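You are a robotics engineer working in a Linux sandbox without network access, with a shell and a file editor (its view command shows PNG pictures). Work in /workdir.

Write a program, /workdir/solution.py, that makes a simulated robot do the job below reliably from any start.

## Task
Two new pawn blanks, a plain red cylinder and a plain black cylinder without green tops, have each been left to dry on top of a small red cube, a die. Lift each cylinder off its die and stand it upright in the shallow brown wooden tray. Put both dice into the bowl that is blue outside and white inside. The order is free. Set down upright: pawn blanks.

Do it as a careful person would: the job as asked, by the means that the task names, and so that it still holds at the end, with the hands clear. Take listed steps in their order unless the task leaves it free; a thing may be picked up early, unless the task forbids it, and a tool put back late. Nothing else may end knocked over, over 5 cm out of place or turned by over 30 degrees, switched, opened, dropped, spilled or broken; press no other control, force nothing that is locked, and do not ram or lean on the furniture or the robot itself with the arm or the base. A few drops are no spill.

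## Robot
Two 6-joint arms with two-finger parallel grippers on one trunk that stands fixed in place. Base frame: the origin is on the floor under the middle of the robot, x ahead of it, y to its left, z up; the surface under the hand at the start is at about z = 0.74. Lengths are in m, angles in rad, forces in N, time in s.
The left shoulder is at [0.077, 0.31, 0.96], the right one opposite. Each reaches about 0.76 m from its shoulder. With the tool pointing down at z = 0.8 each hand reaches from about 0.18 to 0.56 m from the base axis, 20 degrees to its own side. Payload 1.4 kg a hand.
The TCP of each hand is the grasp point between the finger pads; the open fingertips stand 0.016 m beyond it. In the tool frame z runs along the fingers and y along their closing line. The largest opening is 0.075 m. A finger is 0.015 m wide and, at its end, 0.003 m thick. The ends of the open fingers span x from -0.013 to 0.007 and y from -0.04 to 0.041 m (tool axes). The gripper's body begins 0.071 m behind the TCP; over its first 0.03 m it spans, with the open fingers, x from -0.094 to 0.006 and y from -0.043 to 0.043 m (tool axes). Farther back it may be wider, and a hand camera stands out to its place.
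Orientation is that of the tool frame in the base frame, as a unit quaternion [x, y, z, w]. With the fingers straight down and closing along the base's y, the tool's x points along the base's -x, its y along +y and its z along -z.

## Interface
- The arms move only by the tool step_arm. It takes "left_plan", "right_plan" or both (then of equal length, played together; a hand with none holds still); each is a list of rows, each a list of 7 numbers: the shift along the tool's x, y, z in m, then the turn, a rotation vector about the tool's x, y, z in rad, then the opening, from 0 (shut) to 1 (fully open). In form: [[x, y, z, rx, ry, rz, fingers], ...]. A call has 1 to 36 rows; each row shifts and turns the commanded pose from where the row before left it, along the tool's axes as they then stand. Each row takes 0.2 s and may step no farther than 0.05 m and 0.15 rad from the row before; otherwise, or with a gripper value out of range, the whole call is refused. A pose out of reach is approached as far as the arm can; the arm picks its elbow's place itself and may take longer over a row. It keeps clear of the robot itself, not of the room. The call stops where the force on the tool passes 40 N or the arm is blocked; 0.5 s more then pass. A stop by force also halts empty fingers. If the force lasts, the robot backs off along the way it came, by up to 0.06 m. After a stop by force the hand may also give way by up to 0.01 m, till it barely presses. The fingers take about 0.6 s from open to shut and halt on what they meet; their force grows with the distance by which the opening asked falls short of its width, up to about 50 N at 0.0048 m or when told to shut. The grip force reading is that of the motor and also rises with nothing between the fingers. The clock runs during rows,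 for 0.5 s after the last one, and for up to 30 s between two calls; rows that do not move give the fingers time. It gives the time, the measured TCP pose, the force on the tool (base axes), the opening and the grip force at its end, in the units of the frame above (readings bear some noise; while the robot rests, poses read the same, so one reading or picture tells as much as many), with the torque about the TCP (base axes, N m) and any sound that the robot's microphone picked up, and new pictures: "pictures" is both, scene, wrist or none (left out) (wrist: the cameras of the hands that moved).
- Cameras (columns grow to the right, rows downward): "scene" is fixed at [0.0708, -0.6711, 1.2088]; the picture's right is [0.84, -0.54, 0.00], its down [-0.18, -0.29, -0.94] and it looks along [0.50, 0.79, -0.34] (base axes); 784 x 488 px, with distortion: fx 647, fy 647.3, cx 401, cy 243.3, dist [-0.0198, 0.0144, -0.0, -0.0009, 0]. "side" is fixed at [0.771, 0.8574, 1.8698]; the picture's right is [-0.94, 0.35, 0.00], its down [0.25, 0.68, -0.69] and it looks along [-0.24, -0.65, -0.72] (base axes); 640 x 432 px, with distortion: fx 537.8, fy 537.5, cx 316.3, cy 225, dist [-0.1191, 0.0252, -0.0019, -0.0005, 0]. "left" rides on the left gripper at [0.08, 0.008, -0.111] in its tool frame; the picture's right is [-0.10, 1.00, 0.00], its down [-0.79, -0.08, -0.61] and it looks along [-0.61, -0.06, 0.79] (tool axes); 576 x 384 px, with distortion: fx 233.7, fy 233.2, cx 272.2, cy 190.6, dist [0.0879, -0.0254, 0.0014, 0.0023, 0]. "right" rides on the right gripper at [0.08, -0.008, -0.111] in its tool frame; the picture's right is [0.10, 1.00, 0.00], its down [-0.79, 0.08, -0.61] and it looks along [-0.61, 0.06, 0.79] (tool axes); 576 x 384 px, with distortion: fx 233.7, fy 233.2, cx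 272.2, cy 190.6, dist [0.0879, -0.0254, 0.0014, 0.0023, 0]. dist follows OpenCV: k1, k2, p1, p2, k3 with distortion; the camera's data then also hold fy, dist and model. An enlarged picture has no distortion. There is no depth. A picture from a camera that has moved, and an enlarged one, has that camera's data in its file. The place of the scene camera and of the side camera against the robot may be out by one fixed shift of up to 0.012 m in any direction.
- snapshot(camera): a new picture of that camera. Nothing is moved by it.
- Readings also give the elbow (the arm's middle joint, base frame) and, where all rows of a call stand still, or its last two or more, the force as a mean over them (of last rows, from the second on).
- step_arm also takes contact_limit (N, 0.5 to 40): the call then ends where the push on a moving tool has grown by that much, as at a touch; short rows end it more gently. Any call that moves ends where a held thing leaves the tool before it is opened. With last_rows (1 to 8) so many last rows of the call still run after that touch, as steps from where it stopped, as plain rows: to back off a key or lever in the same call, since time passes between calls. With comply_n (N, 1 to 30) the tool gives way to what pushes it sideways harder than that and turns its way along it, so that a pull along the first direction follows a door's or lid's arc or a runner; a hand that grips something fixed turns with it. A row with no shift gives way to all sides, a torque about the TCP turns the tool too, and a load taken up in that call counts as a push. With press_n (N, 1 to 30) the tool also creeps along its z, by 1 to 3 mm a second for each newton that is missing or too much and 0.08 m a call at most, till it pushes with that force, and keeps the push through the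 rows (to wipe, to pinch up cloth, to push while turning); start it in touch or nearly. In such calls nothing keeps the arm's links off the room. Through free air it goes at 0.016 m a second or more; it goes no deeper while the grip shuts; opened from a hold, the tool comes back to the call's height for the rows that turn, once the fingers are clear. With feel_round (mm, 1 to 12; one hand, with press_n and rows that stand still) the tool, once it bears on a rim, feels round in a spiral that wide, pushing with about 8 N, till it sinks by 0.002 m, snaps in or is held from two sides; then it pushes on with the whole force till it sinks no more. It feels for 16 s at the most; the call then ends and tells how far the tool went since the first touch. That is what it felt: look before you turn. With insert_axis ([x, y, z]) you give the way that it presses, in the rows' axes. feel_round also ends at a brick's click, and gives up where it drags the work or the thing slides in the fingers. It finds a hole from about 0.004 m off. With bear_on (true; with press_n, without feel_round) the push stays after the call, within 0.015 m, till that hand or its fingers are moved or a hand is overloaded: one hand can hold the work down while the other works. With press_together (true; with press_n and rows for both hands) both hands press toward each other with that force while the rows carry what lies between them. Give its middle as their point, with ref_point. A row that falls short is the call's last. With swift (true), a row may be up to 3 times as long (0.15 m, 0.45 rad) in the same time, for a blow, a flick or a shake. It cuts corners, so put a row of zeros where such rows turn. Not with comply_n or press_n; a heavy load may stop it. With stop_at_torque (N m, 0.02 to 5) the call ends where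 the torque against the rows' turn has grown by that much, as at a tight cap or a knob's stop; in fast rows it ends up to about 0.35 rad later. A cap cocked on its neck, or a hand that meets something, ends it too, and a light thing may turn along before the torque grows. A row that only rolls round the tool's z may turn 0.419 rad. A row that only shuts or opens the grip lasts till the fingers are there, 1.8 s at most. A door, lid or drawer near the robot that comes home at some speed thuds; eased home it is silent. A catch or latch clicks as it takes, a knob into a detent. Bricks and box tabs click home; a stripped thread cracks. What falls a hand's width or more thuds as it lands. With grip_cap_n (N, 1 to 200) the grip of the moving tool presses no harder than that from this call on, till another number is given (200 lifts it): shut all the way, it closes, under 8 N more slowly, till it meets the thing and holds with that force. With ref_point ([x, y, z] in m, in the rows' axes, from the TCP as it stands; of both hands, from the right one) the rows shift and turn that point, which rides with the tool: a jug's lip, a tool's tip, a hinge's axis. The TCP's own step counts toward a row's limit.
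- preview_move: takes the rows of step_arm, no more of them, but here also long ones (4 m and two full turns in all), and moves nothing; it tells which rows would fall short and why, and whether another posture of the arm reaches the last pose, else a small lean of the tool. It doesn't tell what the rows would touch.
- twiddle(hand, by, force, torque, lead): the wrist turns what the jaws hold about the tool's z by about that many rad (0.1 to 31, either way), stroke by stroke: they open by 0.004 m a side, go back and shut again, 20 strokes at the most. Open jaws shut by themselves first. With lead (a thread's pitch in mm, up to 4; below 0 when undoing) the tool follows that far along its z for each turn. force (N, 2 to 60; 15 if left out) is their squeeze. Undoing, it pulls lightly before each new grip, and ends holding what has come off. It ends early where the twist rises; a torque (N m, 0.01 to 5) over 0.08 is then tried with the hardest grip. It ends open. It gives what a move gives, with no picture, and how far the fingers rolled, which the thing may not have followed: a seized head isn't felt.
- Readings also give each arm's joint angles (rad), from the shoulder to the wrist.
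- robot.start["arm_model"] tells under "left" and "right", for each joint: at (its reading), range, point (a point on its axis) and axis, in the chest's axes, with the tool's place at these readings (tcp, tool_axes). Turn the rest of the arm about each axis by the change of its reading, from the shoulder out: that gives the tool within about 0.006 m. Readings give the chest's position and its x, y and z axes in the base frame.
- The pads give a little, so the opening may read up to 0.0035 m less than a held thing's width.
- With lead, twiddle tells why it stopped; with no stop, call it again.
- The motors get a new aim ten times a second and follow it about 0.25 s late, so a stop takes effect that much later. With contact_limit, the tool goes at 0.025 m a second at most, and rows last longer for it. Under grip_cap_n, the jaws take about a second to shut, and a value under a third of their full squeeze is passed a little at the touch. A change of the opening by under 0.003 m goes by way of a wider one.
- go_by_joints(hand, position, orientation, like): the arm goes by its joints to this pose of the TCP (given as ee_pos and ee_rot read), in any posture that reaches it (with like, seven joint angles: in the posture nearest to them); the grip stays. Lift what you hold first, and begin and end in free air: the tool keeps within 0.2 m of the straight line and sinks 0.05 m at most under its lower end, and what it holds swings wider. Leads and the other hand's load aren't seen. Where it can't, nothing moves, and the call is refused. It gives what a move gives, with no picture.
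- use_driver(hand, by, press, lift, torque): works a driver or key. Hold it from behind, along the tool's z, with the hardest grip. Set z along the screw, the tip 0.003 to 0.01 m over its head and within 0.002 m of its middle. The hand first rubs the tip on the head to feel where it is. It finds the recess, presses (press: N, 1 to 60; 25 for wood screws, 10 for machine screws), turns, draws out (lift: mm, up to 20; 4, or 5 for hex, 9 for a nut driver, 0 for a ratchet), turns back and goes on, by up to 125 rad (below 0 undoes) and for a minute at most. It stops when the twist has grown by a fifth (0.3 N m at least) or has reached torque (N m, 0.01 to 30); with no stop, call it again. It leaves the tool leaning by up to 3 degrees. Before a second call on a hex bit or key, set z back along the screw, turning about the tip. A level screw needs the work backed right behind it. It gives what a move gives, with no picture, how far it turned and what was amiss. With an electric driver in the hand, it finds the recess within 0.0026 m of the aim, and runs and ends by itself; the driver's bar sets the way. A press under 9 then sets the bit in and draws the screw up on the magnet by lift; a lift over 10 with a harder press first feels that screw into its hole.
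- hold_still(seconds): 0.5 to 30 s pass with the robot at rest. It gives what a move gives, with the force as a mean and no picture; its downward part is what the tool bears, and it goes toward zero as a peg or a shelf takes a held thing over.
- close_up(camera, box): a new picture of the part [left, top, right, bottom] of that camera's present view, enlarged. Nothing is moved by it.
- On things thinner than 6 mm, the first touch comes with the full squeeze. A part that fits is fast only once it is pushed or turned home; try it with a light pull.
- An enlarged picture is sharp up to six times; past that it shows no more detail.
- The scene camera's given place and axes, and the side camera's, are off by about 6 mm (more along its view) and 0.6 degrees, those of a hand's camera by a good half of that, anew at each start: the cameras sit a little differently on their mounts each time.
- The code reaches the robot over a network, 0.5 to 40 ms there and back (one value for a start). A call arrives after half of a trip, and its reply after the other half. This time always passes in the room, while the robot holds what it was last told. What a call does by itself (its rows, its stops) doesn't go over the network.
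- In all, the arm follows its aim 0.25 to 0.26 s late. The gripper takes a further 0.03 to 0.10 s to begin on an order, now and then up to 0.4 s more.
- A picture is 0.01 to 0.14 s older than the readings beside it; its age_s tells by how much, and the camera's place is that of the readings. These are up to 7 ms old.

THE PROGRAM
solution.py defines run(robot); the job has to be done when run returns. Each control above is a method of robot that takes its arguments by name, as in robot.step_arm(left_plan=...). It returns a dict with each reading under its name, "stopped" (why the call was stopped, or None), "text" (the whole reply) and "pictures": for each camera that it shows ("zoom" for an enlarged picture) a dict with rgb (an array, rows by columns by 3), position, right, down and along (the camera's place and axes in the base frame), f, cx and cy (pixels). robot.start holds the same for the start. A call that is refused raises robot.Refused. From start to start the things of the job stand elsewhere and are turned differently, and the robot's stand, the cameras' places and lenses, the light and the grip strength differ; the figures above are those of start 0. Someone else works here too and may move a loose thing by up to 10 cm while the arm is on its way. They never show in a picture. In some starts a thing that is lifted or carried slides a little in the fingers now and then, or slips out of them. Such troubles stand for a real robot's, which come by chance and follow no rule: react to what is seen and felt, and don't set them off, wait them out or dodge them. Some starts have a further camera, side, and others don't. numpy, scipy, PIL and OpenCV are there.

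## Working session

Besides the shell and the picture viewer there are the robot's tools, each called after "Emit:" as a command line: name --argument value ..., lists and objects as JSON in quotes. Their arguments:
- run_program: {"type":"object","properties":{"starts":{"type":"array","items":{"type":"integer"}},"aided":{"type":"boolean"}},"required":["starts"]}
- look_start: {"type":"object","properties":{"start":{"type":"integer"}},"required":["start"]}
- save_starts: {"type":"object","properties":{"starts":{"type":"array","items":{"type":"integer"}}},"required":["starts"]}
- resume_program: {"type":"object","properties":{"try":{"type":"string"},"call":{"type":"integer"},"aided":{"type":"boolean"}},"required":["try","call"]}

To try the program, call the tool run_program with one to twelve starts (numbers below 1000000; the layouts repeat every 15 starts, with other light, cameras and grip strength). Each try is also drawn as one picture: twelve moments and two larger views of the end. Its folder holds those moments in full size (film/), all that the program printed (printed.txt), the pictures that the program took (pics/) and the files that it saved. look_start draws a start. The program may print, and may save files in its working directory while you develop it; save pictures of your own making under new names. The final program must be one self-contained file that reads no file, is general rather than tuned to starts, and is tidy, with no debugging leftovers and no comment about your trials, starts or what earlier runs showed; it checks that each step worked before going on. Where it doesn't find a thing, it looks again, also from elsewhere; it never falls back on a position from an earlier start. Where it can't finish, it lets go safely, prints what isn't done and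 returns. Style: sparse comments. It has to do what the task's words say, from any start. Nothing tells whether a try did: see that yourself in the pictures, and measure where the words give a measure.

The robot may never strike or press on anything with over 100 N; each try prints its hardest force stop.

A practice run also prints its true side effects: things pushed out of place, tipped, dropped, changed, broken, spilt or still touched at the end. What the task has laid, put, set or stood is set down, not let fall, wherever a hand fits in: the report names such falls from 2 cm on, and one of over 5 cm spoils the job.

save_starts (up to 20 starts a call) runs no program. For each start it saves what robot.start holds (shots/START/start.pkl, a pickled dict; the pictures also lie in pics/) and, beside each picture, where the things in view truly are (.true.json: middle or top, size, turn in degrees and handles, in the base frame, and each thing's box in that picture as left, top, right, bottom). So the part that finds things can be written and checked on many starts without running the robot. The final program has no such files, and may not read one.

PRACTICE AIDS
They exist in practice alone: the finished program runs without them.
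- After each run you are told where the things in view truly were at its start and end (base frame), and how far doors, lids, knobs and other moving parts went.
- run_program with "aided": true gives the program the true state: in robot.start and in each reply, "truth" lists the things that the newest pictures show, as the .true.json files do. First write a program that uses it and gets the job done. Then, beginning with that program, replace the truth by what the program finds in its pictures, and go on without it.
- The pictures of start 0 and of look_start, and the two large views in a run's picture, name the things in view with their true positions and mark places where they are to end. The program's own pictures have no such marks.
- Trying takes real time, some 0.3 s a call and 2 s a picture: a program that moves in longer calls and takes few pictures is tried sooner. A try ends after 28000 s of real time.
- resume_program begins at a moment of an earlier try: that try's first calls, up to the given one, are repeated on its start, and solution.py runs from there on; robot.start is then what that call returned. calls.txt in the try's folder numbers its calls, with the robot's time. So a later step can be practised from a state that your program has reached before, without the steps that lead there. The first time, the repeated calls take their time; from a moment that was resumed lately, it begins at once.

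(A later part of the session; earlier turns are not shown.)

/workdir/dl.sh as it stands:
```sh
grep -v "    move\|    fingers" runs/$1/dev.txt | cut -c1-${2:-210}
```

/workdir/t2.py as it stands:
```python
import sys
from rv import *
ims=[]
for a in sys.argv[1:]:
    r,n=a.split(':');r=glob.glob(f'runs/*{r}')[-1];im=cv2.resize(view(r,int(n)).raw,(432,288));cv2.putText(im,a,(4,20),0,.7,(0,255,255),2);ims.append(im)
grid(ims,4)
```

```bash
cd /workdir && sh dl.sh 020_start68 185 | grep -v "count\|anchor\|TRUE\|press\|DELIVER" | cut -c1-185 | head -150
```

```text
  2   0.0 mount right True [-1.4  1.0 -0.9]
  4   0.0 mount left True [ 5.1  0.9 -2.7]
  8   4.8  examine 8 stacked-r(428,97,2)q0.93 -> stacked-r(429,98,90)q0.85
  9   4.8  examine 9 standing-b(442,-61,0)q0.79 -> stacked-b(431,-53,80)q0.76
  9   4.8 scan 7 left bowl(578,-120,-0)q0.78 tray(638,45,167)q0.79 stacked-r(429,98,90)q0.85 stacked-b(431,-53,80)q0.76 d[ 0.2 -0.1 -3.8] w[ 0.9  2.8 -0.1]
  9   4.8 GRASP stacked-r(429,98,90)q0.85 2.2 ('left', -29, 30, 0.046) 0.1s
 11   8.0 scan 11 left stacked-b(431,-52,6)q0.90 stacked-r(431,97,-3)q0.89 d[ 0.1 -0.1 -2.1] w[ 0.8  2.5 -0.1]
 12   8.0  examine 12 stacked-r(431,97,-3)q0.89 -> stacked-r(430,97,-1)q0.87
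 12   8.0 GRASP stacked-r(430,97,-1)q0.87 2.2 ('left', -29, 30, 0.046) 0.1s
 15  10.1  refine 15 True stacked-r(429,97,-5)q0.87 q0.88/1 change [-1.9 -0.4  1.5] d[ 1.2  0.1 -4.9] w[1.0 2.8 0.1]
 18  11.6  refine 18 True stacked-r(429,97,-5)q0.87 q0.89/1 change [ 0.9 -1.0  0.5] d[ 1.1  0.2 -5.1] w[1.1 2.9 0.1]
 25  17.6  in hand 25 fill 0.82 met 0.79/1 w 17.4 middle [0.1 0.0 9.7] change [0.0 0.0 0.0] upright 30.0 change 0.0
 26  19.7 FAULT ('red pawn blank', 1, 1.0) [575.5  67.4 807.9]
 28  23.2 SETBACK injected drop
 34  27.6  examine 34 standing-r(590,65,0)q0.59 ->
 34  27.6 scan 33 left bowl(580,-126,0)q0.59 tray(641,44,167)q0.89 stacked-b(431,-55,4)q0.90 d[-0.6  1.5  0.9] w[0.3 3.3 0.1]
 37  30.4  examine 37 die(597,62,60)q0.77 -> die(598,63,73)q0.54
 37  30.4 scan 36 left bowl(578,-123,-0)q0.73 tray(639,44,167)q0.78 stacked-b(432,-55,-4)q0.82 - die(429,96,2)q0.76 d[ 1.3 -0.3 -3.5] w[ 0.8  2.9 -0.2]
 40  33.6  examine 40 lying-r(598,62,166)q0.62 ->
 40  33.6 scan 39 left bowl(581,-125,-0)q0.55 tray(642,45,167)q0.83 d[-1.8  0.4 -3.2] w[ 0.7  2.6 -0.3]
 44  41.5  examine 44 lying-r(592,64,155)q0.61 ->
 44  41.5 scan 43 right tray(641,45,165)q0.84 bowl(578,-122,0)q0.96 die(429,96,2)q0.85 d[ 1.4 -1.5 -4.4] w[ 1.0 -1.3 -0.3]
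 47  44.5  examine 47 standing-b(441,-45,-0)q0.86 -> stacked-b(431,-52,9)q0.79
 48  44.5  examine 48 die(593,60,-5)q0.78 ->
 48  44.5 scan 46 right tray(640,43,167)q0.90 bowl(576,-122,0)q0.93 stacked-b(431,-52,9)q0.79 die(429,96,-1)q0.50 d[ 3.5  0.4 -5.1] w[ 0.9 -0.7 -0.4]
 51  47.1  examine 51 standing-b(438,-42,-0)q0.90 -> stacked-b(431,-52,80)q0.78
 51  47.1 scan 50 right bowl(575,-121,0)q0.94 stacked-b(431,-52,80)q0.78 die(430,97,-1)q0.56 d[ 3.6 -0.1 -4.7] w[ 1.1 -0.6 -0.5]
 54  49.7  examine 54 standing-b(439,-49,-0)q0.50 -> stacked-b(430,-50,1)q0.57
 54  49.7 scan 53 right bowl(576,-120,0)q0.97 stacked-b(430,-50,1)q0.57 die(430,99,87)q0.48 d[ 0.6 -0.9 -4.5] w[ 0.6 -0.7 -1.0]
 58  56.8  examine 58 die(599,65,-8)q0.88 -> die(600,65,-14)q0.56
 58  56.8 scan 57 left bowl(576,-118,0)q0.61 tray(640,48,165)q0.90 stacked-b(430,-50,1)q0.95 - die(430,99,86)q0.75 d[-0.7 -1.4  0.2] w[ 0.4  2.9 -1.0]
 61  59.1  examine 61 die(598,64,-6)q0.82 -> lying-r(590,67,164)q0.53
 61  59.1 scan 60 left tray(640,49,163)q0.82 stacked-b(430,-50,5)q0.94 lying-r(590,67,164)q0.53 die(430,99,-1)q0.74 d[-0.1 -1.8  0.7] w[ 0.3  2.6 -1.2]
 61  59.1 GRASP lying-r(590,67,164)q0.53 41.9 ('left', -10, 48, 0.046) 4.8s
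 64  66.4  examine 64 die(597,66,73)q0.65 -> lying-r(594,66,-14)q0.52
 64  66.4 scan 63 left bowl(570,-117,0)q0.68 tray(644,47,166)q0.75 lying-r(594,66,-14)q0.52 d[ 0.8 -1.4 -2.8] w[ 5.3  2.4 -0.6]
 65  66.4  examine 65 lying-r(594,66,-14)q0.52 -> lying-r(594,66,-13)q0.60
 65  66.4 GRASP lying-r(594,66,-13)q0.60 40.5 ('left', -7, 48, 0.046) 4.8s
 68  74.0  refine 68 False lying-r(594,66,-13)q0.60 q0.00/1 change [ 1.0 -1.9 -3.0] d[ 0.5 -0.9 -1.9] w[ 4.2  1.8 -0.4]
 68  74.0 SETBACK the red pawn blank is not where it was
 72  77.8  examine 72 standing-r(592,70,0)q0.63 ->
 72  77.8 scan 71 left bowl(573,-117,0)q0.52 tray(643,48,165)q0.80 stacked-b(430,-49,1)q0.88 d[-1.3  1.2  0.8] w[ 2.1  2.5 -1.3]
 75  80.6  examine 75 die(598,66,71)q0.90 -> lying-r(591,68,-13)q0.53
 75  80.6 scan 74 left tray(642,47,167)q0.79 bowl(577,-120,-0)q0.73 lying-r(591,68,-13)q0.53 stacked-b(430,-49,-6)q0.85 die(429,99,2)q0.81 d[ 0.6  2.6 -3.9] w[ 1.4  2.6 -0.8]
 75  80.6 GRASP lying-r(591,68,-13)q0.53 44.2 ('left', -91, 39, 0.046) 3.5s
 77  87.6 scan 77 left bowl(578,-119,-0)q0.48 tray(645,45,165)q0.90 stacked-b(431,-49,5)q0.94 lying-r(593,65,167)q0.67 die(429,99,0)q0.61 d[-1.9  1.0 -1.1] w[ 0.5  1.6 -0.7]
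 78  87.6  examine 78 lying-r(593,65,167)q0.67 ->
 78  87.6 GRASP lying-r(593,65,167)q0.67 46.5 ('left', -91, 48, 0.046) 3.4s
 81  93.0  refine 81 True lying-r(591,68,168)q0.67 q0.65/7 change [-4.0  6.2  5.1] d[ 0.2 -2.7 -5.8] w[ 0.3  1.7 -0.8]
 84  94.8  refine 84 False lying-r(591,68,168)q0.67 q0.09/9 change [-0.3 -0.5  0.0] d[ 0.2 -2.4 -5.3] w[ 0.3  1.7 -0.8]
 84  94.8 SETBACK the red pawn blank is not where it was
 88 101.2  examine 88 standing-r(593,67,0)q0.58 ->
 88 101.2 scan 87 left bowl(579,-125,-0)q0.54 tray(644,45,166)q0.85 stacked-b(432,-51,2)q0.87 d[ 0.5  2.8 -1.1] w[ 0.5  2.9 -0.5]
 91 104.1  examine 91 die(599,62,64)q0.79 -> lying-r(592,65,167)q0.54
 91 104.1 scan 90 left bowl(577,-123,0)q0.75 tray(641,44,167)q0.79 stacked-b(432,-52,-5)q0.85 lying-r(592,65,167)q0.54 die(430,97,3)q0.73 d[ 2.6  1.2 -3.4] w[ 0.9  2.8 -0.6]
 91 104.1 GRASP lying-r(592,65,167)q0.54 44.7 ('left', -13, 21, 0.046) 5.0s
 94 112.4  examine 94 die(598,66,73)q0.65 -> lying-r(595,67,165)q0.52
 94 112.4 scan 93 left bowl(574,-116,0)q0.74 tray(644,46,164)q0.76 lying-r(595,67,165)q0.52 d[ 0.1 -4.7 -2.3] w[ 5.6  2.5 -0.3]
 95 112.4  examine 95 lying-r(595,67,165)q0.52 -> lying-r(594,67,-13)q0.55
 95 112.4 GRASP lying-r(594,67,-13)q0.55 46.6 ('left', -13, 24, 0.046) 4.2s
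 98 118.4  refine 98 True lying-r(593,64,-13)q0.55 q0.53/7 change [-2.6 -5.5  0.8] d[ 2.4 -1.4 -5.8] w[ 5.0  2.0 -0.3]
101 120.2  refine 101 False lying-r(593,64,-13)q0.55 q0.17/1 change [ 0.1 -0.6 -0.2] d[ 2.2 -1.3 -5.4] w[ 4.9  2.0 -0.3]
101 120.2 SETBACK the red pawn blank is not where it was
105 123.4  examine 105 lying-r(595,68,-14)q0.63 ->
105 123.4 scan 104 left bowl(575,-115,-0)q0.51 tray(642,49,166)q0.78 stacked-b(434,-50,2)q0.87 d[ 2.0 -1.5  0.1] w[ 3.2  2.5 -0.8]
108 126.2  examine 108 die(597,67,62)q0.87 -> lying-r(590,69,-12)q0.54
108 126.2 scan 107 left tray(642,49,167)q0.78 bowl(579,-119,-0)q0.73 lying-r(590,69,-12)q0.54 stacked-b(433,-50,-4)q0.86 die(431,98,1)q0.75 d[ 2.8  1.5 -3.9] w[ 1.7  2.5 -0.7]
108 126.2 GRASP lying-r(590,69,-12)q0.54 47.4 ('left', -90, 39, 0.046) 4.0s
110 133.7 scan 110 left bowl(580,-120,-0)q0.62 tray(641,49,166)q0.95 stacked-b(432,-50,4)q0.97 lying-r(589,67,167)q0.78 die(430,99,91)q0.64 d[0.5 2.8 0.6] w[ 0.2  1.8 -0.7]
111 133.7  examine 111 lying-r(589,67,167)q0.78 ->
111 133.7 GRASP lying-r(589,67,167)q0.78 49.5 ('left', -91, 42, 0.046) 3.9s
114 139.4  refine 114 False lying-r(589,67,167)q0.78 q0.12/7 change [0.1 0.6 0.6] d[0.5 2.4 0.5] w[ 0.2  1.7 -0.7]
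114 139.4 SETBACK the red pawn blank is not where it was
118 143.7  examine 118 standing-r(589,70,-0)q0.55 ->
118 143.7 scan 117 left bowl(581,-125,-0)q0.55 tray(640,48,168)q0.87 stacked-b(433,-52,2)q0.89 d[ 0.9  4.7 -0.1] w[ 0.4  3.0 -0.4]
121 146.6  examine 121 die(595,64,64)q0.80 -> lying-r(588,67,-12)q0.55
121 146.6 scan 120 left bowl(578,-123,0)q0.76 tray(637,47,168)q0.78 stacked-b(433,-52,-5)q0.84 lying-r(588,67,-12)q0.55 die(430,97,3)q0.78 d[ 2.9  1.4 -3.4] w[ 0.9  2.8 -0.4]
121 146.6 GRASP lying-r(588,67,-12)q0.55 44.6 ('right', 0, 48, 0.036) 5.6s
125 160.9  examine 125 die(596,65,-16)q0.66 -> lying-r(588,68,-15)q0.55
125 160.9 scan 124 right tray(638,48,165)q0.95 lying-r(588,68,-15)q0.55 d[-0.4 -1.0 -1.3] w[ 0.9 -0.1 -0.9]
126 160.9  examine 126 lying-r(588,68,-15)q0.55 -> lying-r(588,68,-14)q0.57
126 160.9 GRASP lying-r(588,68,-14)q0.57 63.7 ('right', 64, 42, 0.046) 0.1s
129 164.4  refine 129 False lying-r(588,68,-14)q0.57 q0.31/7 change [ 1.6 -2.8 -3.5] d[ 0.3 -0.4 -1.2] w[ 0.8 -0.2 -0.7]
129 164.4 SETBACK the red pawn blank is not where it was
133 168.4  examine 133 lying-r(588,68,163)q0.68 ->
133 168.4 scan 132 right tray(638,47,166)q0.85 die(429,98,89)q0.88 d[ 0.1  0.6 -3.7] w[-0.3 -0.4 -0.3]
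136 171.3  examine 136 standing-b(442,-49,-0)q0.78 -> stacked-b(432,-51,5)q0.63
137 171.3  examine 137 die(591,61,67)q0.61 ->
137 171.3 scan 135 right tray(636,44,169)q0.82 bowl(577,-120,0)q0.84 stacked-b(432,-51,5)q0.63 die(430,98,-0)q0.50 d[ 2.1  0.3 -8.1] w[ 0.6 -0.7 -0.3]
140 174.6  examine 140 lying-r(589,66,165)q0.69 ->
140 174.6 scan 139 right tray(639,46,166)q0.90 d[-0.8 -1.2 -2.0] w[ 0.5 -0.6 -0.3]
143 176.8  examine 143 lying-r(588,66,160)q0.57 ->
143 176.8 scan 142 right tray(638,46,166)q0.84 bowl(577,-122,0)q0.95 die(430,98,1)q0.85 d[ 0.0 -0.3 -4.9] w[ 1.0 -1.2 -0.5]
146 179.7  examine 146 standing-b(441,-44,0)q0.87 -> stacked-b(432,-51,8)q0.72
147 179.7  examine 147 die(590,61,81)q0.73 -> lying-r(587,66,166)q0.52
147 179.7 scan 145 right tray(637,45,167)q0.92 bowl(575,-122,0)q0.93 stacked-b(432,-51,8)q0.72 lying-r(587,66,166)q0.52 die(430,97,86)q0.53 d[ 2.9  0.9 -5.5] w[ 1.0 -0.8 -0.6]
147 179.7 GRASP lying-r(587,66,166)q0.52 49.3 ('left', -14, 21, 0.046) 5.6s
150 192.9 scan 150 left bowl(574,-118,-0)q0.70 tray(641,48,166)q0.72 lying-r(596,67,167)q0.57 d[ 1.6 -5.1 -1.8] w[6.1 3.2 0.1]
151 192.9  examine 151 lying-r(596,67,167)q0.57 -> standing-r(587,67,0)q0.53
151 192.9 GRASP stacked-b(432,-51,8)q0.72 3.0 ('left', -43, 42, 0.046) 1.5s
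153 197.0 scan 153 left tray(639,47,168)q0.92 bowl(577,-123,0)q0.62 stacked-b(431,-53,0)q0.82 standing-r(584,64,2)q0.53 d[ 1.6  1.8 -5.5] w[ 2.0  2.4 -0.1]
154 197.0  examine 154 stacked-b(431,-53,0)q0.82 -> stacked-b(431,-54,8)q0.83
154 197.0 GRASP stacked-b(431,-54,8)q0.83 3.3 ('left', -44, 33, 0.046) 0.3s
157 199.3  refine 157 True stacked-b(429,-54,2)q0.83 q0.83/1 change [-3.0 -0.5  0.6] d[ 3.9  2.3 -7.1] w[ 2.6  3.3 -0.2]
160 200.8  refine 160 True stacked-b(429,-54,2)q0.83 q0.86/1 change [ 0.3 -0.2  0.6] d[ 3.6  2.4 -7.8] w[ 2.1  2.6 -0.2]
169 208.0  in hand 169 fill 0.81 met 0.91/1 w 17.4 middle [ 0.7 -0.0 10.2] change [0.0 0.0 0.0] upright 33.0 change 0.0
169 208.0 FAULT ('black pawn blank', 1, 0.0) [424.9 -50.3 809.9]
171 210.4 SETBACK injected drop
177 214.8  examine 177 lying-b(368,-15,151)q0.84 -> lying-b(369,-15,151)q0.71
177 214.8 scan 176 left tray(638,47,167)q0.91 bowl(577,-125,0)q0.51 lying-b(369,-15,151)q0.71 die(430,-54,0)q0.80 standing-r(584,65,1)q0.53 d[ 2.2  1.7 -0.2] w[ 1.9  2.9 -0.2]
177 214.8 GRASP lying-b(369,-15,151)q0.71 17.9 ('left', -29, 48, 0.046) 11.5s
179 228.2 scan 179 left tray(639,47,167)q0.90 bowl(579,-127,-0)q0.62 lying-b(368,-16,151)q0.97 die(429,97,3)q0.88 die(430,-55,89)q0.80 d[-0.7  1.9 -1.1] w[ 1.7  2.8 -0.3]
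180 228.2  examine 180 lying-b(368,-16,151)q0.97 -> lying-b(369,-16,151)q0.94
180 228.2 GRASP lying-b(369,-16,151)q0.94 17.9 ('left', -29, 48, 0.046) 5.7s
183 236.5  refine 183 True lying-b(367,-16,152)q0.94 q0.66/4 change [-3.5  0.7  2.6] d[ 4.6 -0.6 -9.1] w[ 2.0  2.4 -0.2]
186 238.0  refine 186 False lying-b(367,-16,152)q0.94 q0.43/1 change [ 0.7 -0.1 -1.8] d[ 4.1 -0.5 -8.1] w[ 2.0  2.3 -0.2]
186 238.0 SETBACK the black pawn blank is not where it was
190 242.1  examine 190 lying-b(370,-15,151)q0.83 -> lying-b(372,-16,151)q0.72
190 242.1 scan 189 left tray(638,48,167)q0.89 die(429,97,-0)q0.96 lying-b(372,-16,151)q0.72 die(430,-55,-2)q0.80 standing-r(584,66,1)q0.53 d[ 1.4 -0.4  1.0] w[ 1.5  2.7 -0.3]
190 242.1 GRASP lying-b(372,-16,151)q0.72 19.7 ('right', -29, 48, 0.046) 11.5s
193 262.2 scan 193 right tray(638,49,166)q0.96 bowl(578,-124,-0)q0.66 lying-b(370,-13,150)q0.98 die(431,-54,88)q0.70 die(429,98,4)q0.69 d[ 1.2 -2.0 -0.9] w[ 0.5 -0.6 -0.9]
194 262.2  examine 194 lying-b(370,-13,150)q0.98 -> lying-b(371,-13,150)q0.94
194 262.2 GRASP lying-b(371,-13,150)q0.94 19.3 ('right', -24, 48, 0.046) 5.6s
197 270.4  refine 197 True lying-b(369,-12,150)q0.94 q0.80/1 change [-2.2  2.4 -0.6] d[ 3.9 -3.9 -4.2] w[ 0.7 -0.6 -0.6]
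200 272.1  refine 200 True lying-b(368,-11,150)q0.94 q0.55/9 change [-0.9  2.1 -1.0] d[ 4.2 -4.1 -4.0] w[ 0.8 -0.5 -0.6]
206 277.3  in hand 206 fill 0.81 met 0.80/1 w 17.1 middle [-2.2 -0.0 16.7] change [0.0 0.0 0.0] upright -42.2 change 0.0
209 282.6  in hand 209 fill 0.85 met 0.98/1 w 17.1 middle [-3.8 -0.0 20.1] change [-1.7 -0.0  3.4] upright -35.3 change 6.8
209 282.6 scan 208 right d[ 1.0 -1.0 -1.0] w[ 0.6 -0.4 -0.5]
213 284.6  in hand 213 fill 0.84 met 0.98/1 w 17.1 middle [-3.8 -0.0 20.1] change [0.0 0.0 0.0] upright -35.3 change 0.0
216 289.5  touch rel. expected [-0.6  1.0  6.9] d[ 1.0 -1.0 -0.9] w[ 0.6 -0.4 -0.5]
221 295.2 scan 221 right standing-b(318,-160,-0)q0.64 die(430,-53,-1)q0.52 d[ 0.4 -0.4 -0.4] w[ 0.5 -0.3 -0.4]
222 295.2  examine 222 standing-b(318,-160,-0)q0.64 ->
222 295.2 GRASP standing-b(318,-160,-0)q0.64 3.6 ('left', -61, 42, 0.046) 1.8s
225 305.2 scan 225 left bowl(578,-127,0)q0.66 standing-b(320,-163,-0)q0.97 die(428,-55,0)q0.90 d[ 1.7  1.0 -1.2] w[1.9 2.6 0.1]
226 305.2  examine 226 standing-b(320,-163,-0)q0.97 -> standing-b(321,-164,-0)q0.95
226 305.2 GRASP standing-b(321,-164,-0)q0.95 3.3 ('left', -61, 33, 0.046) 0.3s
229 307.4  refine 229 True standing-b(321,-164,0)q0.95 q0.97/1 change [0.7 1.0 1.0] d[ 2.5  0.8 -9.5] w[ 2.5  1.4 -0.3]
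232 308.8  refine 232 True standing-b(321,-164,0)q0.95 q0.97/1 change [ 0.0 -0.6 -0.4] d[ 2.4  0.8 -9.2] w[ 2.6  1.3 -0.3]
241 316.2  in hand 241 fill 0.81 met 0.84/1 w 17.1 middle [-3.6  0.0  9.7] change [0.0 0.0 0.0] upright 32.5 change 0.0
244 319.6  in hand 244 fill 0.80 met 0.80/1 w 17.1 middle [-3.6  0.0  9.7] change [0.0 0.0 0.0] upright 32.5 change 0.0
244 319.6 scan 243 left bowl(579,-125,-0)q0.73 tray(640,47,167)q0.94 standing-r(586,65,1)q0.53 d[-0.5  0.6 -5.2] w[ 1.2  2.3 -0.5]
248 322.1  in hand 248 fill 0.81 met 0.84/1 w 17.1 middle [-3.6  0.0  9.7] change [0.0 0.0 0.0] upright 32.5 change 0.0
251 326.3  touch rel. expected [ 2.9 -0.3  2.1] d[-0.2  2.3 -5.5] w[ 1.0  2.6 -0.5]
256 332.1 scan 256 left bowl(579,-126,-0)q0.53 tray(639,45,167)q0.84 standing-b(628,48,0)q0.97 standing-r(585,63,1)q0.53 d[ 0.2  1.7 -3.6] w[ 0.6  2.8 -0.6]
257 332.1  examine 257 standing-r(585,63,1)q0.53 -> standing-b(629,49,0)q0.97
258 332.1  examine 258 standing-b(628,48,0)q0.97 -> standing-b(629,49,-0)q0.94 lying-r(590,63,-13)q0.70
258 332.1 GRASP die(429,98,4)q0.69 4.5 ('right', 4, 30, 0.046) 0.5s
261 342.1 scan 261 right bowl(575,-119,-0)q0.74 die(429,98,88)q0.89 die(428,-55,2)q0.75 d[ 3.3 -5.0  1.9] w[ 1.0  3.1 -0.5]
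262 342.1  examine 262 die(429,98,88)q0.89 -> die(429,98,-1)q0.95
262 342.1 GRASP die(429,98,-1)q0.95 4.2 ('right', -1, 30, 0.046) 0.2s
```

```bash
cd /workdir && python3 t2.py 020_start68:33 020_start68:34 020_start68:36 020_start68:37 020_start68:39 020_start68:40 020_start68:65 020_start68:68 020_start68:77 020_start68:78 020_start68:81 020_start68:84 020_start68:151 020_start68:186 020_start68:222 020_start68:257
```

```text
(no output)
```

View /workdir/v/a.png

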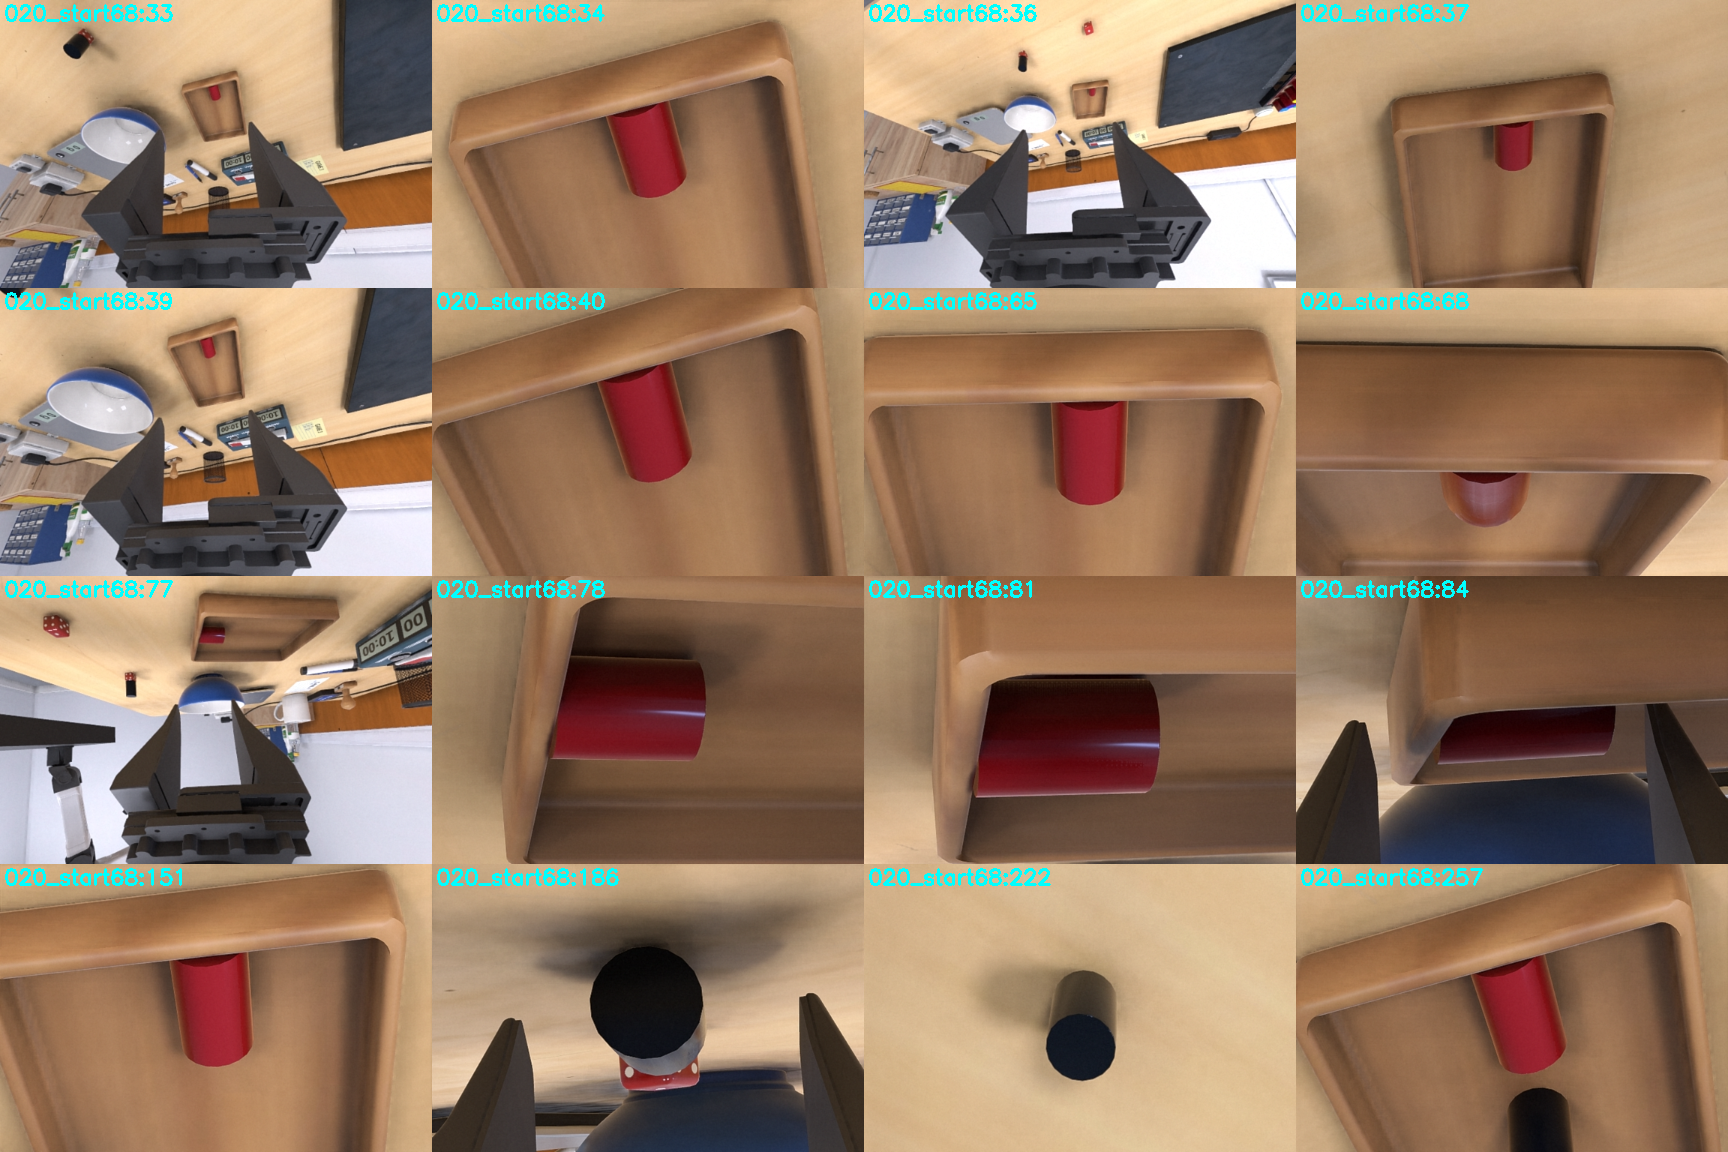

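```bash
cd /workdir && for s in 65 67 69; do echo == $s; grep -B3 "SETBACK" runs/020_start$s/dev.txt | grep -v "move\|finger\|^--\|injected" | cut -c1-150; done
```

```text
== 65
 27  20.0 DELIVER 0.2 tray standing (array([601.8,  90.9, 745.0]), -21, 30) 0.0s
 28  22.0 FAULT ('red pawn blank', 1, 1.0) [567.3 104.6 810.5]
 54  48.0  in hand 54 fill 0.83 met 0.90/1 w 17.3 middle [ 1.2 -0.0 10.1] change [0.0 0.0 0.0] upright 39.1 change 0.0
 54  48.0 DELIVER 1.1 tray standing (array([541.4,  87.1, 745.0]), 24, 39) 0.0s
 54  48.0 FAULT ('black pawn blank', 1, 0.0) [ 424.4 -106.4  808.8]
103  93.3 scan 103 right tray(575,95,8)q0.96 bowl(583,-61,-0)q0.95 standing-b(550,94,-0)q0.57 d[-3.0  0.5  2.7] w[ 2.6 -0.2 -2.3]
104  93.3  examine 104 standing-r(575,104,-0)q0.82 ->
104  93.3 SETBACK the red pawn blank is not where it was
121 112.4 DELIVER 2.1 bowl die (array([591.9, -70.6, 748.0]), -35, 39) 0.2s
122 114.7 FAULT ('die', 1, 1.0) [567.7 -53.4 855.0]
161 154.9 scan 161 right tray(574,94,8)q0.95 bowl(582,-61,-0)q0.88 standing-b(551,93,0)q0.53 d[-2.3 -1.6  1.0] w[ 2.5 -0.3 -2.2]
162 154.9  examine 162 standing-b(551,93,0)q0.53 ->
163 154.9  examine 163 standing-r(574,103,0)q0.47 -> lying-b(554,98,42)q0.51
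163 154.9 SETBACK the red pawn blank is not where it was
== 67
 34  27.0 DELIVER 0.5 tray standing (array([518.5, 118.8, 745.0]), -37, 30) 0.0s
 35  28.8 FAULT ('red pawn blank', 1, 1.0) [489.2 138.4 809.0]
 49  49.3  refine 49 True lying-r(500,98,107)q0.94 q0.63/7 change [-2.0 -0.7  0.9] d[ 0.8  1.5 -3.1] w[ 1.1  0.0 -0.3]
 52  51.0  refine 52 False lying-r(500,98,107)q0.94 q0.07/5 change [ 0.2 -0.4 -0.5] d[ 0.7  1.3 -2.9] w[ 1.0  0.0 -0.3]
 52  51.0 SETBACK the red pawn blank is not where it was
 62  68.6  refine 62 True lying-r(501,99,107)q0.92 q0.59/7 change [-0.7 -0.4 -0.3] d[ 1.0  0.2 -2.4] w[-0.1  0.2 -0.1]
 65  70.4  refine 65 False lying-r(501,99,107)q0.92 q0.31/6 change [-0.2 -1.4  0.2] d[ 0.9  0.2 -2.2] w[-0.1  0.2 -0.1]
 65  70.4 SETBACK the red pawn blank is not where it was
 75  89.0  refine 75 True lying-r(500,97,108)q0.95 q0.65/7 change [-2.0 -1.0  0.1] d[ 0.9  0.4 -3.1] w[1.2 0.2 0.1]
 78  90.8  refine 78 False lying-r(500,97,108)q0.95 q0.06/8 change [ 0.8 -0.3 -0.3] d[ 0.8  0.3 -2.8] w[1.2 0.2 0.1]
 78  90.8 SETBACK the red pawn blank is not where it was
199 220.3  in hand 199 fill 0.78 met 0.93/1 w 17.3 middle [-0.8  0.0 10.4] change [0.0 0.0 0.0] upright 29.7 change 0.0
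199 220.3 DELIVER 0.5 tray standing (array([478.1,  70.0, 745.0]), 42, 30) 0.0s
199 220.3 FAULT ('black pawn blank', 1, 0.0) [ 378.3 -102.8  809.8]
261 296.7 GRASP die(382,52,89)q0.88 3.9 ('right', -1, 30, 0.046) 0.2s
264 299.2  refine 264 False die(382,52,89)q0.88 q0.00/1 change [ 0.8 -1.7  0.3] d[ 2.9 -4.8 -0.2] w[1.1 0.7 0.3]
264 299.2 SETBACK the die is not where it was
281 314.9 DELIVER 1.3 bowl die (array([ 603.4, -126.0,  748.0]), 18, 30) 0.1s
282 317.4 FAULT ('die', 1, 1.0) [ 578.1 -134.8  845.2]
== 69
 23  17.3 DELIVER 0.5 tray standing (array([601.0, 131.2, 745.0]), -17, 30) 0.0s
 24  19.0 FAULT ('red pawn blank', 1, 1.0) [568.6 143.7 809.6]
 47  39.0  in hand 47 fill 0.91 met 0.86/1 w 17.2 middle [-1.4  0.2  8.0] change [-2.1  0.2 -1.6] upright 45.1 change 2.9
 47  39.0 DELIVER 0.3 tray standing (array([666.0, 132.7, 745.0]), 0, 45) 0.0s
 47  39.0 FAULT ('black pawn blank', 1, 0.0) [473.5  10.6 804.2]
 62  56.2 scan 62 left bowl(676,-41,-0)q0.94 tray(633,131,180)q0.89 die(481,157,-2)q0.76 die(478,8,2)q0.62 standing-r(574,138,0)q0.75 d[-1.6  1.7 -2.4
 63  56.2  examine 63 standing-b(494,9,0)q0.57 -> die(479,8,-1)q0.57
 63  56.2 SETBACK the black pawn blank is not where it was
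 73  68.8 scan 73 left bowl(676,-41,0)q0.93 tray(634,133,179)q0.87 die(482,158,-1)q0.81 die(478,8,0)q0.65 standing-r(576,141,-0)q0.75 d[-2.3  1.3  0.5
 74  68.8  examine 74 standing-b(495,9,0)q0.58 -> die(478,8,89)q0.54
 74  68.8 SETBACK the black pawn blank is not where it was
 96 103.3 scan 96 left bowl(677,-39,-0)q0.97 tray(632,134,0)q0.86 die(479,156,-0)q0.82 die(478,6,1)q0.65 standing-r(573,140,1)q0.73 d[-1.6  0.5  0.3] 
 97 103.3  examine 97 standing-b(496,8,-0)q0.57 -> die(478,7,91)q0.54
 97 103.3 SETBACK the black pawn blank is not where it was
119 138.2 scan 119 left tray(631,134,180)q0.86 die(479,157,89)q0.82 standing-r(572,141,-0)q0.75 die(479,6,0)q0.62 d[0.1 1.4 0.3] w[-0.7 -2.1  1.1]
120 138.2  examine 120 standing-b(497,8,0)q0.56 -> die(479,7,-0)q0.52
120 138.2 SETBACK the black pawn blank is not where it was
143 173.7 GRASP standing-b(497,8,0)q0.42 4.0 ('left', 11, 42, 0.046) 0.2s
146 176.8  refine 146 False standing-b(497,8,0)q0.42 q0.21/13 change [-0.1  0.9  0.9] d[-0.1  0.6  0.4] w[-0.5 -1.8  0.9]
146 176.8 SETBACK the black pawn blank is not where it was
206 252.6  refine 206 True die(480,154,1)q0.87 q0.92/1 change [-0.0 -1.4  1.2] d[ 0.5  2.7 -3.2] w[-2.1  0.6 -0.6]
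209 254.0  refine 209 False die(480,154,1)q0.87 q0.45/1 change [-0.4  2.0  0.7] d[ 0.4  2.5 -2.9] w[-2.0  0.6 -0.6]
209 254.0 SETBACK the die is not where it was
232 285.9 DELIVER 9.6 bowl die (array([680.8, -32.6, 763.0]), 23, 48) 0.2s
233 289.0 FAULT ('die', 1, 1.0) [658.3 -46.3 856.6]
```

```bash
cd /workdir && python3 t2.py 020_start65:103 020_start65:104 020_start65:162 020_start65:163 020_start67:49 020_start67:52 020_start67:65 020_start67:264 020_start69:62 020_start69:63 020_start69:146 020_start69:208 020_start69:206 020_start69:209; sh dl.sh 020_start69 170 | grep -v "count\|anchor\|TRUE\|press\|DELIVER" | awk '$1>=50 && $1<=63 || $1>=143 && $1<=175'
```

```text
 55  46.0  examine 55 standing-b(495,8,-0)q0.46 -> die(481,5,-2)q0.54
 55  46.0 scan 54 left bowl(671,-39,-0)q0.62 tray(634,134,178)q0.90 standing-r(576,143,0)q0.71 die(479,6,86)q0.62 - d[-0.8 -0.4  4.8] w[-0.7 -3.2 -0.3]
 57  48.8 scan 57 left bowl(672,-40,-0)q0.91 tray(633,133,179)q0.86 standing-r(574,141,1)q0.71 die(481,156,-2)q0.71 die(478,7,85)q0.55 d[-0.5  0.4  2.3] w[-1.0 -2.5  0.0]
 60  51.9  examine 60 standing-b(494,9,0)q0.70 -> standing-b(494,9,0)q0.57
 60  51.9 scan 59 left bowl(674,-41,-0)q0.65 tray(633,134,180)q0.82 standing-r(574,141,0)q0.75 standing-b(494,9,0)q0.57 d[-1.5  0.4  1.9] w[-0.5 -3.2 -0.1]
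 60  51.9 GRASP standing-b(494,9,0)q0.57 3.8 ('left', -4, 42, 0.046) 1.6s
 62  56.2 scan 62 left bowl(676,-41,-0)q0.94 tray(633,131,180)q0.89 die(481,157,-2)q0.76 die(478,8,2)q0.62 standing-r(574,138,0)q0.75 d[-1.6  1.7 -2.4] w[-1.0 -3.1  0.1]
 63  56.2  examine 63 standing-b(494,9,0)q0.57 -> die(479,8,-1)q0.57
 63  56.2 SETBACK the black pawn blank is not where it was
143 173.7  examine 143 standing-b(497,8,0)q0.42 -> die(479,7,89)q0.54
143 173.7 GRASP standing-b(497,8,0)q0.42 4.0 ('left', 11, 42, 0.046) 0.2s
146 176.8  refine 146 False standing-b(497,8,0)q0.42 q0.21/13 change [-0.1  0.9  0.9] d[-0.1  0.6  0.4] w[-0.5 -1.8  0.9]
146 176.8 SETBACK the black pawn blank is not where it was
150 181.9  examine 150 standing-b(497,8,-0)q0.46 -> die(479,7,-1)q0.59
150 181.9 scan 149 left bowl(679,-37,0)q0.87 tray(633,137,180)q0.89 standing-r(575,144,0)q0.70 die(479,7,87)q0.57 - d[-2.8 -0.8  1.5] w[-0.2 -2.4  0.6]
152 184.7 scan 152 left bowl(675,-37,0)q0.95 tray(633,136,0)q0.85 standing-r(574,143,0)q0.70 die(480,158,-2)q0.70 die(479,9,1)q0.51 d[ 0.4 -0.1  2.8] w[-1.0 -2.5  0.8]
154 187.7 scan 154 left bowl(667,-32,0)q0.58 tray(629,137,-0)q0.68 standing-r(570,144,-0)q0.74 d[ 4.6 -2.4 12.4] w[ 0.1 -4.0  0.8]
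156 189.9 scan 156 left bowl(679,-39,0)q0.68 tray(632,137,1)q0.79 d[-3.5  0.9  2.6] w[-0.1 -2.6  1.5]
159 197.2 scan 159 right tray(632,136,2)q0.98 bowl(680,-37,-0)q0.81 die(479,156,86)q0.53 standing-r(573,140,2)q0.74 die(480,7,-3)q0.43 d[ 3.1  3.7 -0.4] w[-1.5  0.9 -1.0]
161 199.4 scan 161 right die(479,156,-0)q0.50 d[ 2.0  2.3 -0.2] w[-1.4  0.8 -0.9]
163 201.8 scan 163 right tray(630,135,0)q0.89 bowl(680,-38,0)q0.94 standing-r(571,141,1)q0.74 die(480,6,5)q0.59 die(479,156,-0)q0.43 d[2.0 2.4 1.5] w[-1.9  0.1 -0.5]
167 208.7  examine 167 lying-b(501,4,140)q0.55 -> standing-b(497,8,-0)q0.56
167 208.7 scan 166 left bowl(677,-36,0)q0.78 tray(631,136,1)q0.94 standing-r(572,142,1)q0.74 die(479,155,-2)q0.68 standing-b(497,8,-0)q0.56 die(480,6,87)q0.49 d[ 0.2 -1.1
167 208.7 GRASP standing-b(497,8,-0)q0.56 6.6 ('left', 41, 39, 0.046) 1.9s
170 214.9  examine 170 lying-r(593,168,61)q0.50 ->
170 214.9 scan 169 left tray(633,136,1)q0.97 bowl(679,-37,0)q0.88 die(479,156,1)q0.58 die(480,7,-2)q0.47 standing-b(497,8,0)q0.47 d[-1.8  0.9  0.9] w[-1.6 -3.1  1.3]
171 214.9  examine 171 standing-b(497,8,0)q0.47 -> standing-b(497,8,0)q0.52
171 214.9 GRASP standing-b(497,8,0)q0.52 7.4 ('left', 41, 39, 0.046) 0.3s
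174 217.8  refine 174 True standing-b(497,8,-0)q0.52 q0.48/16 change [ 0.8  0.8 -0.1] d[-1.8  1.0  1.1] w[-1.9 -3.3  1.3]
```

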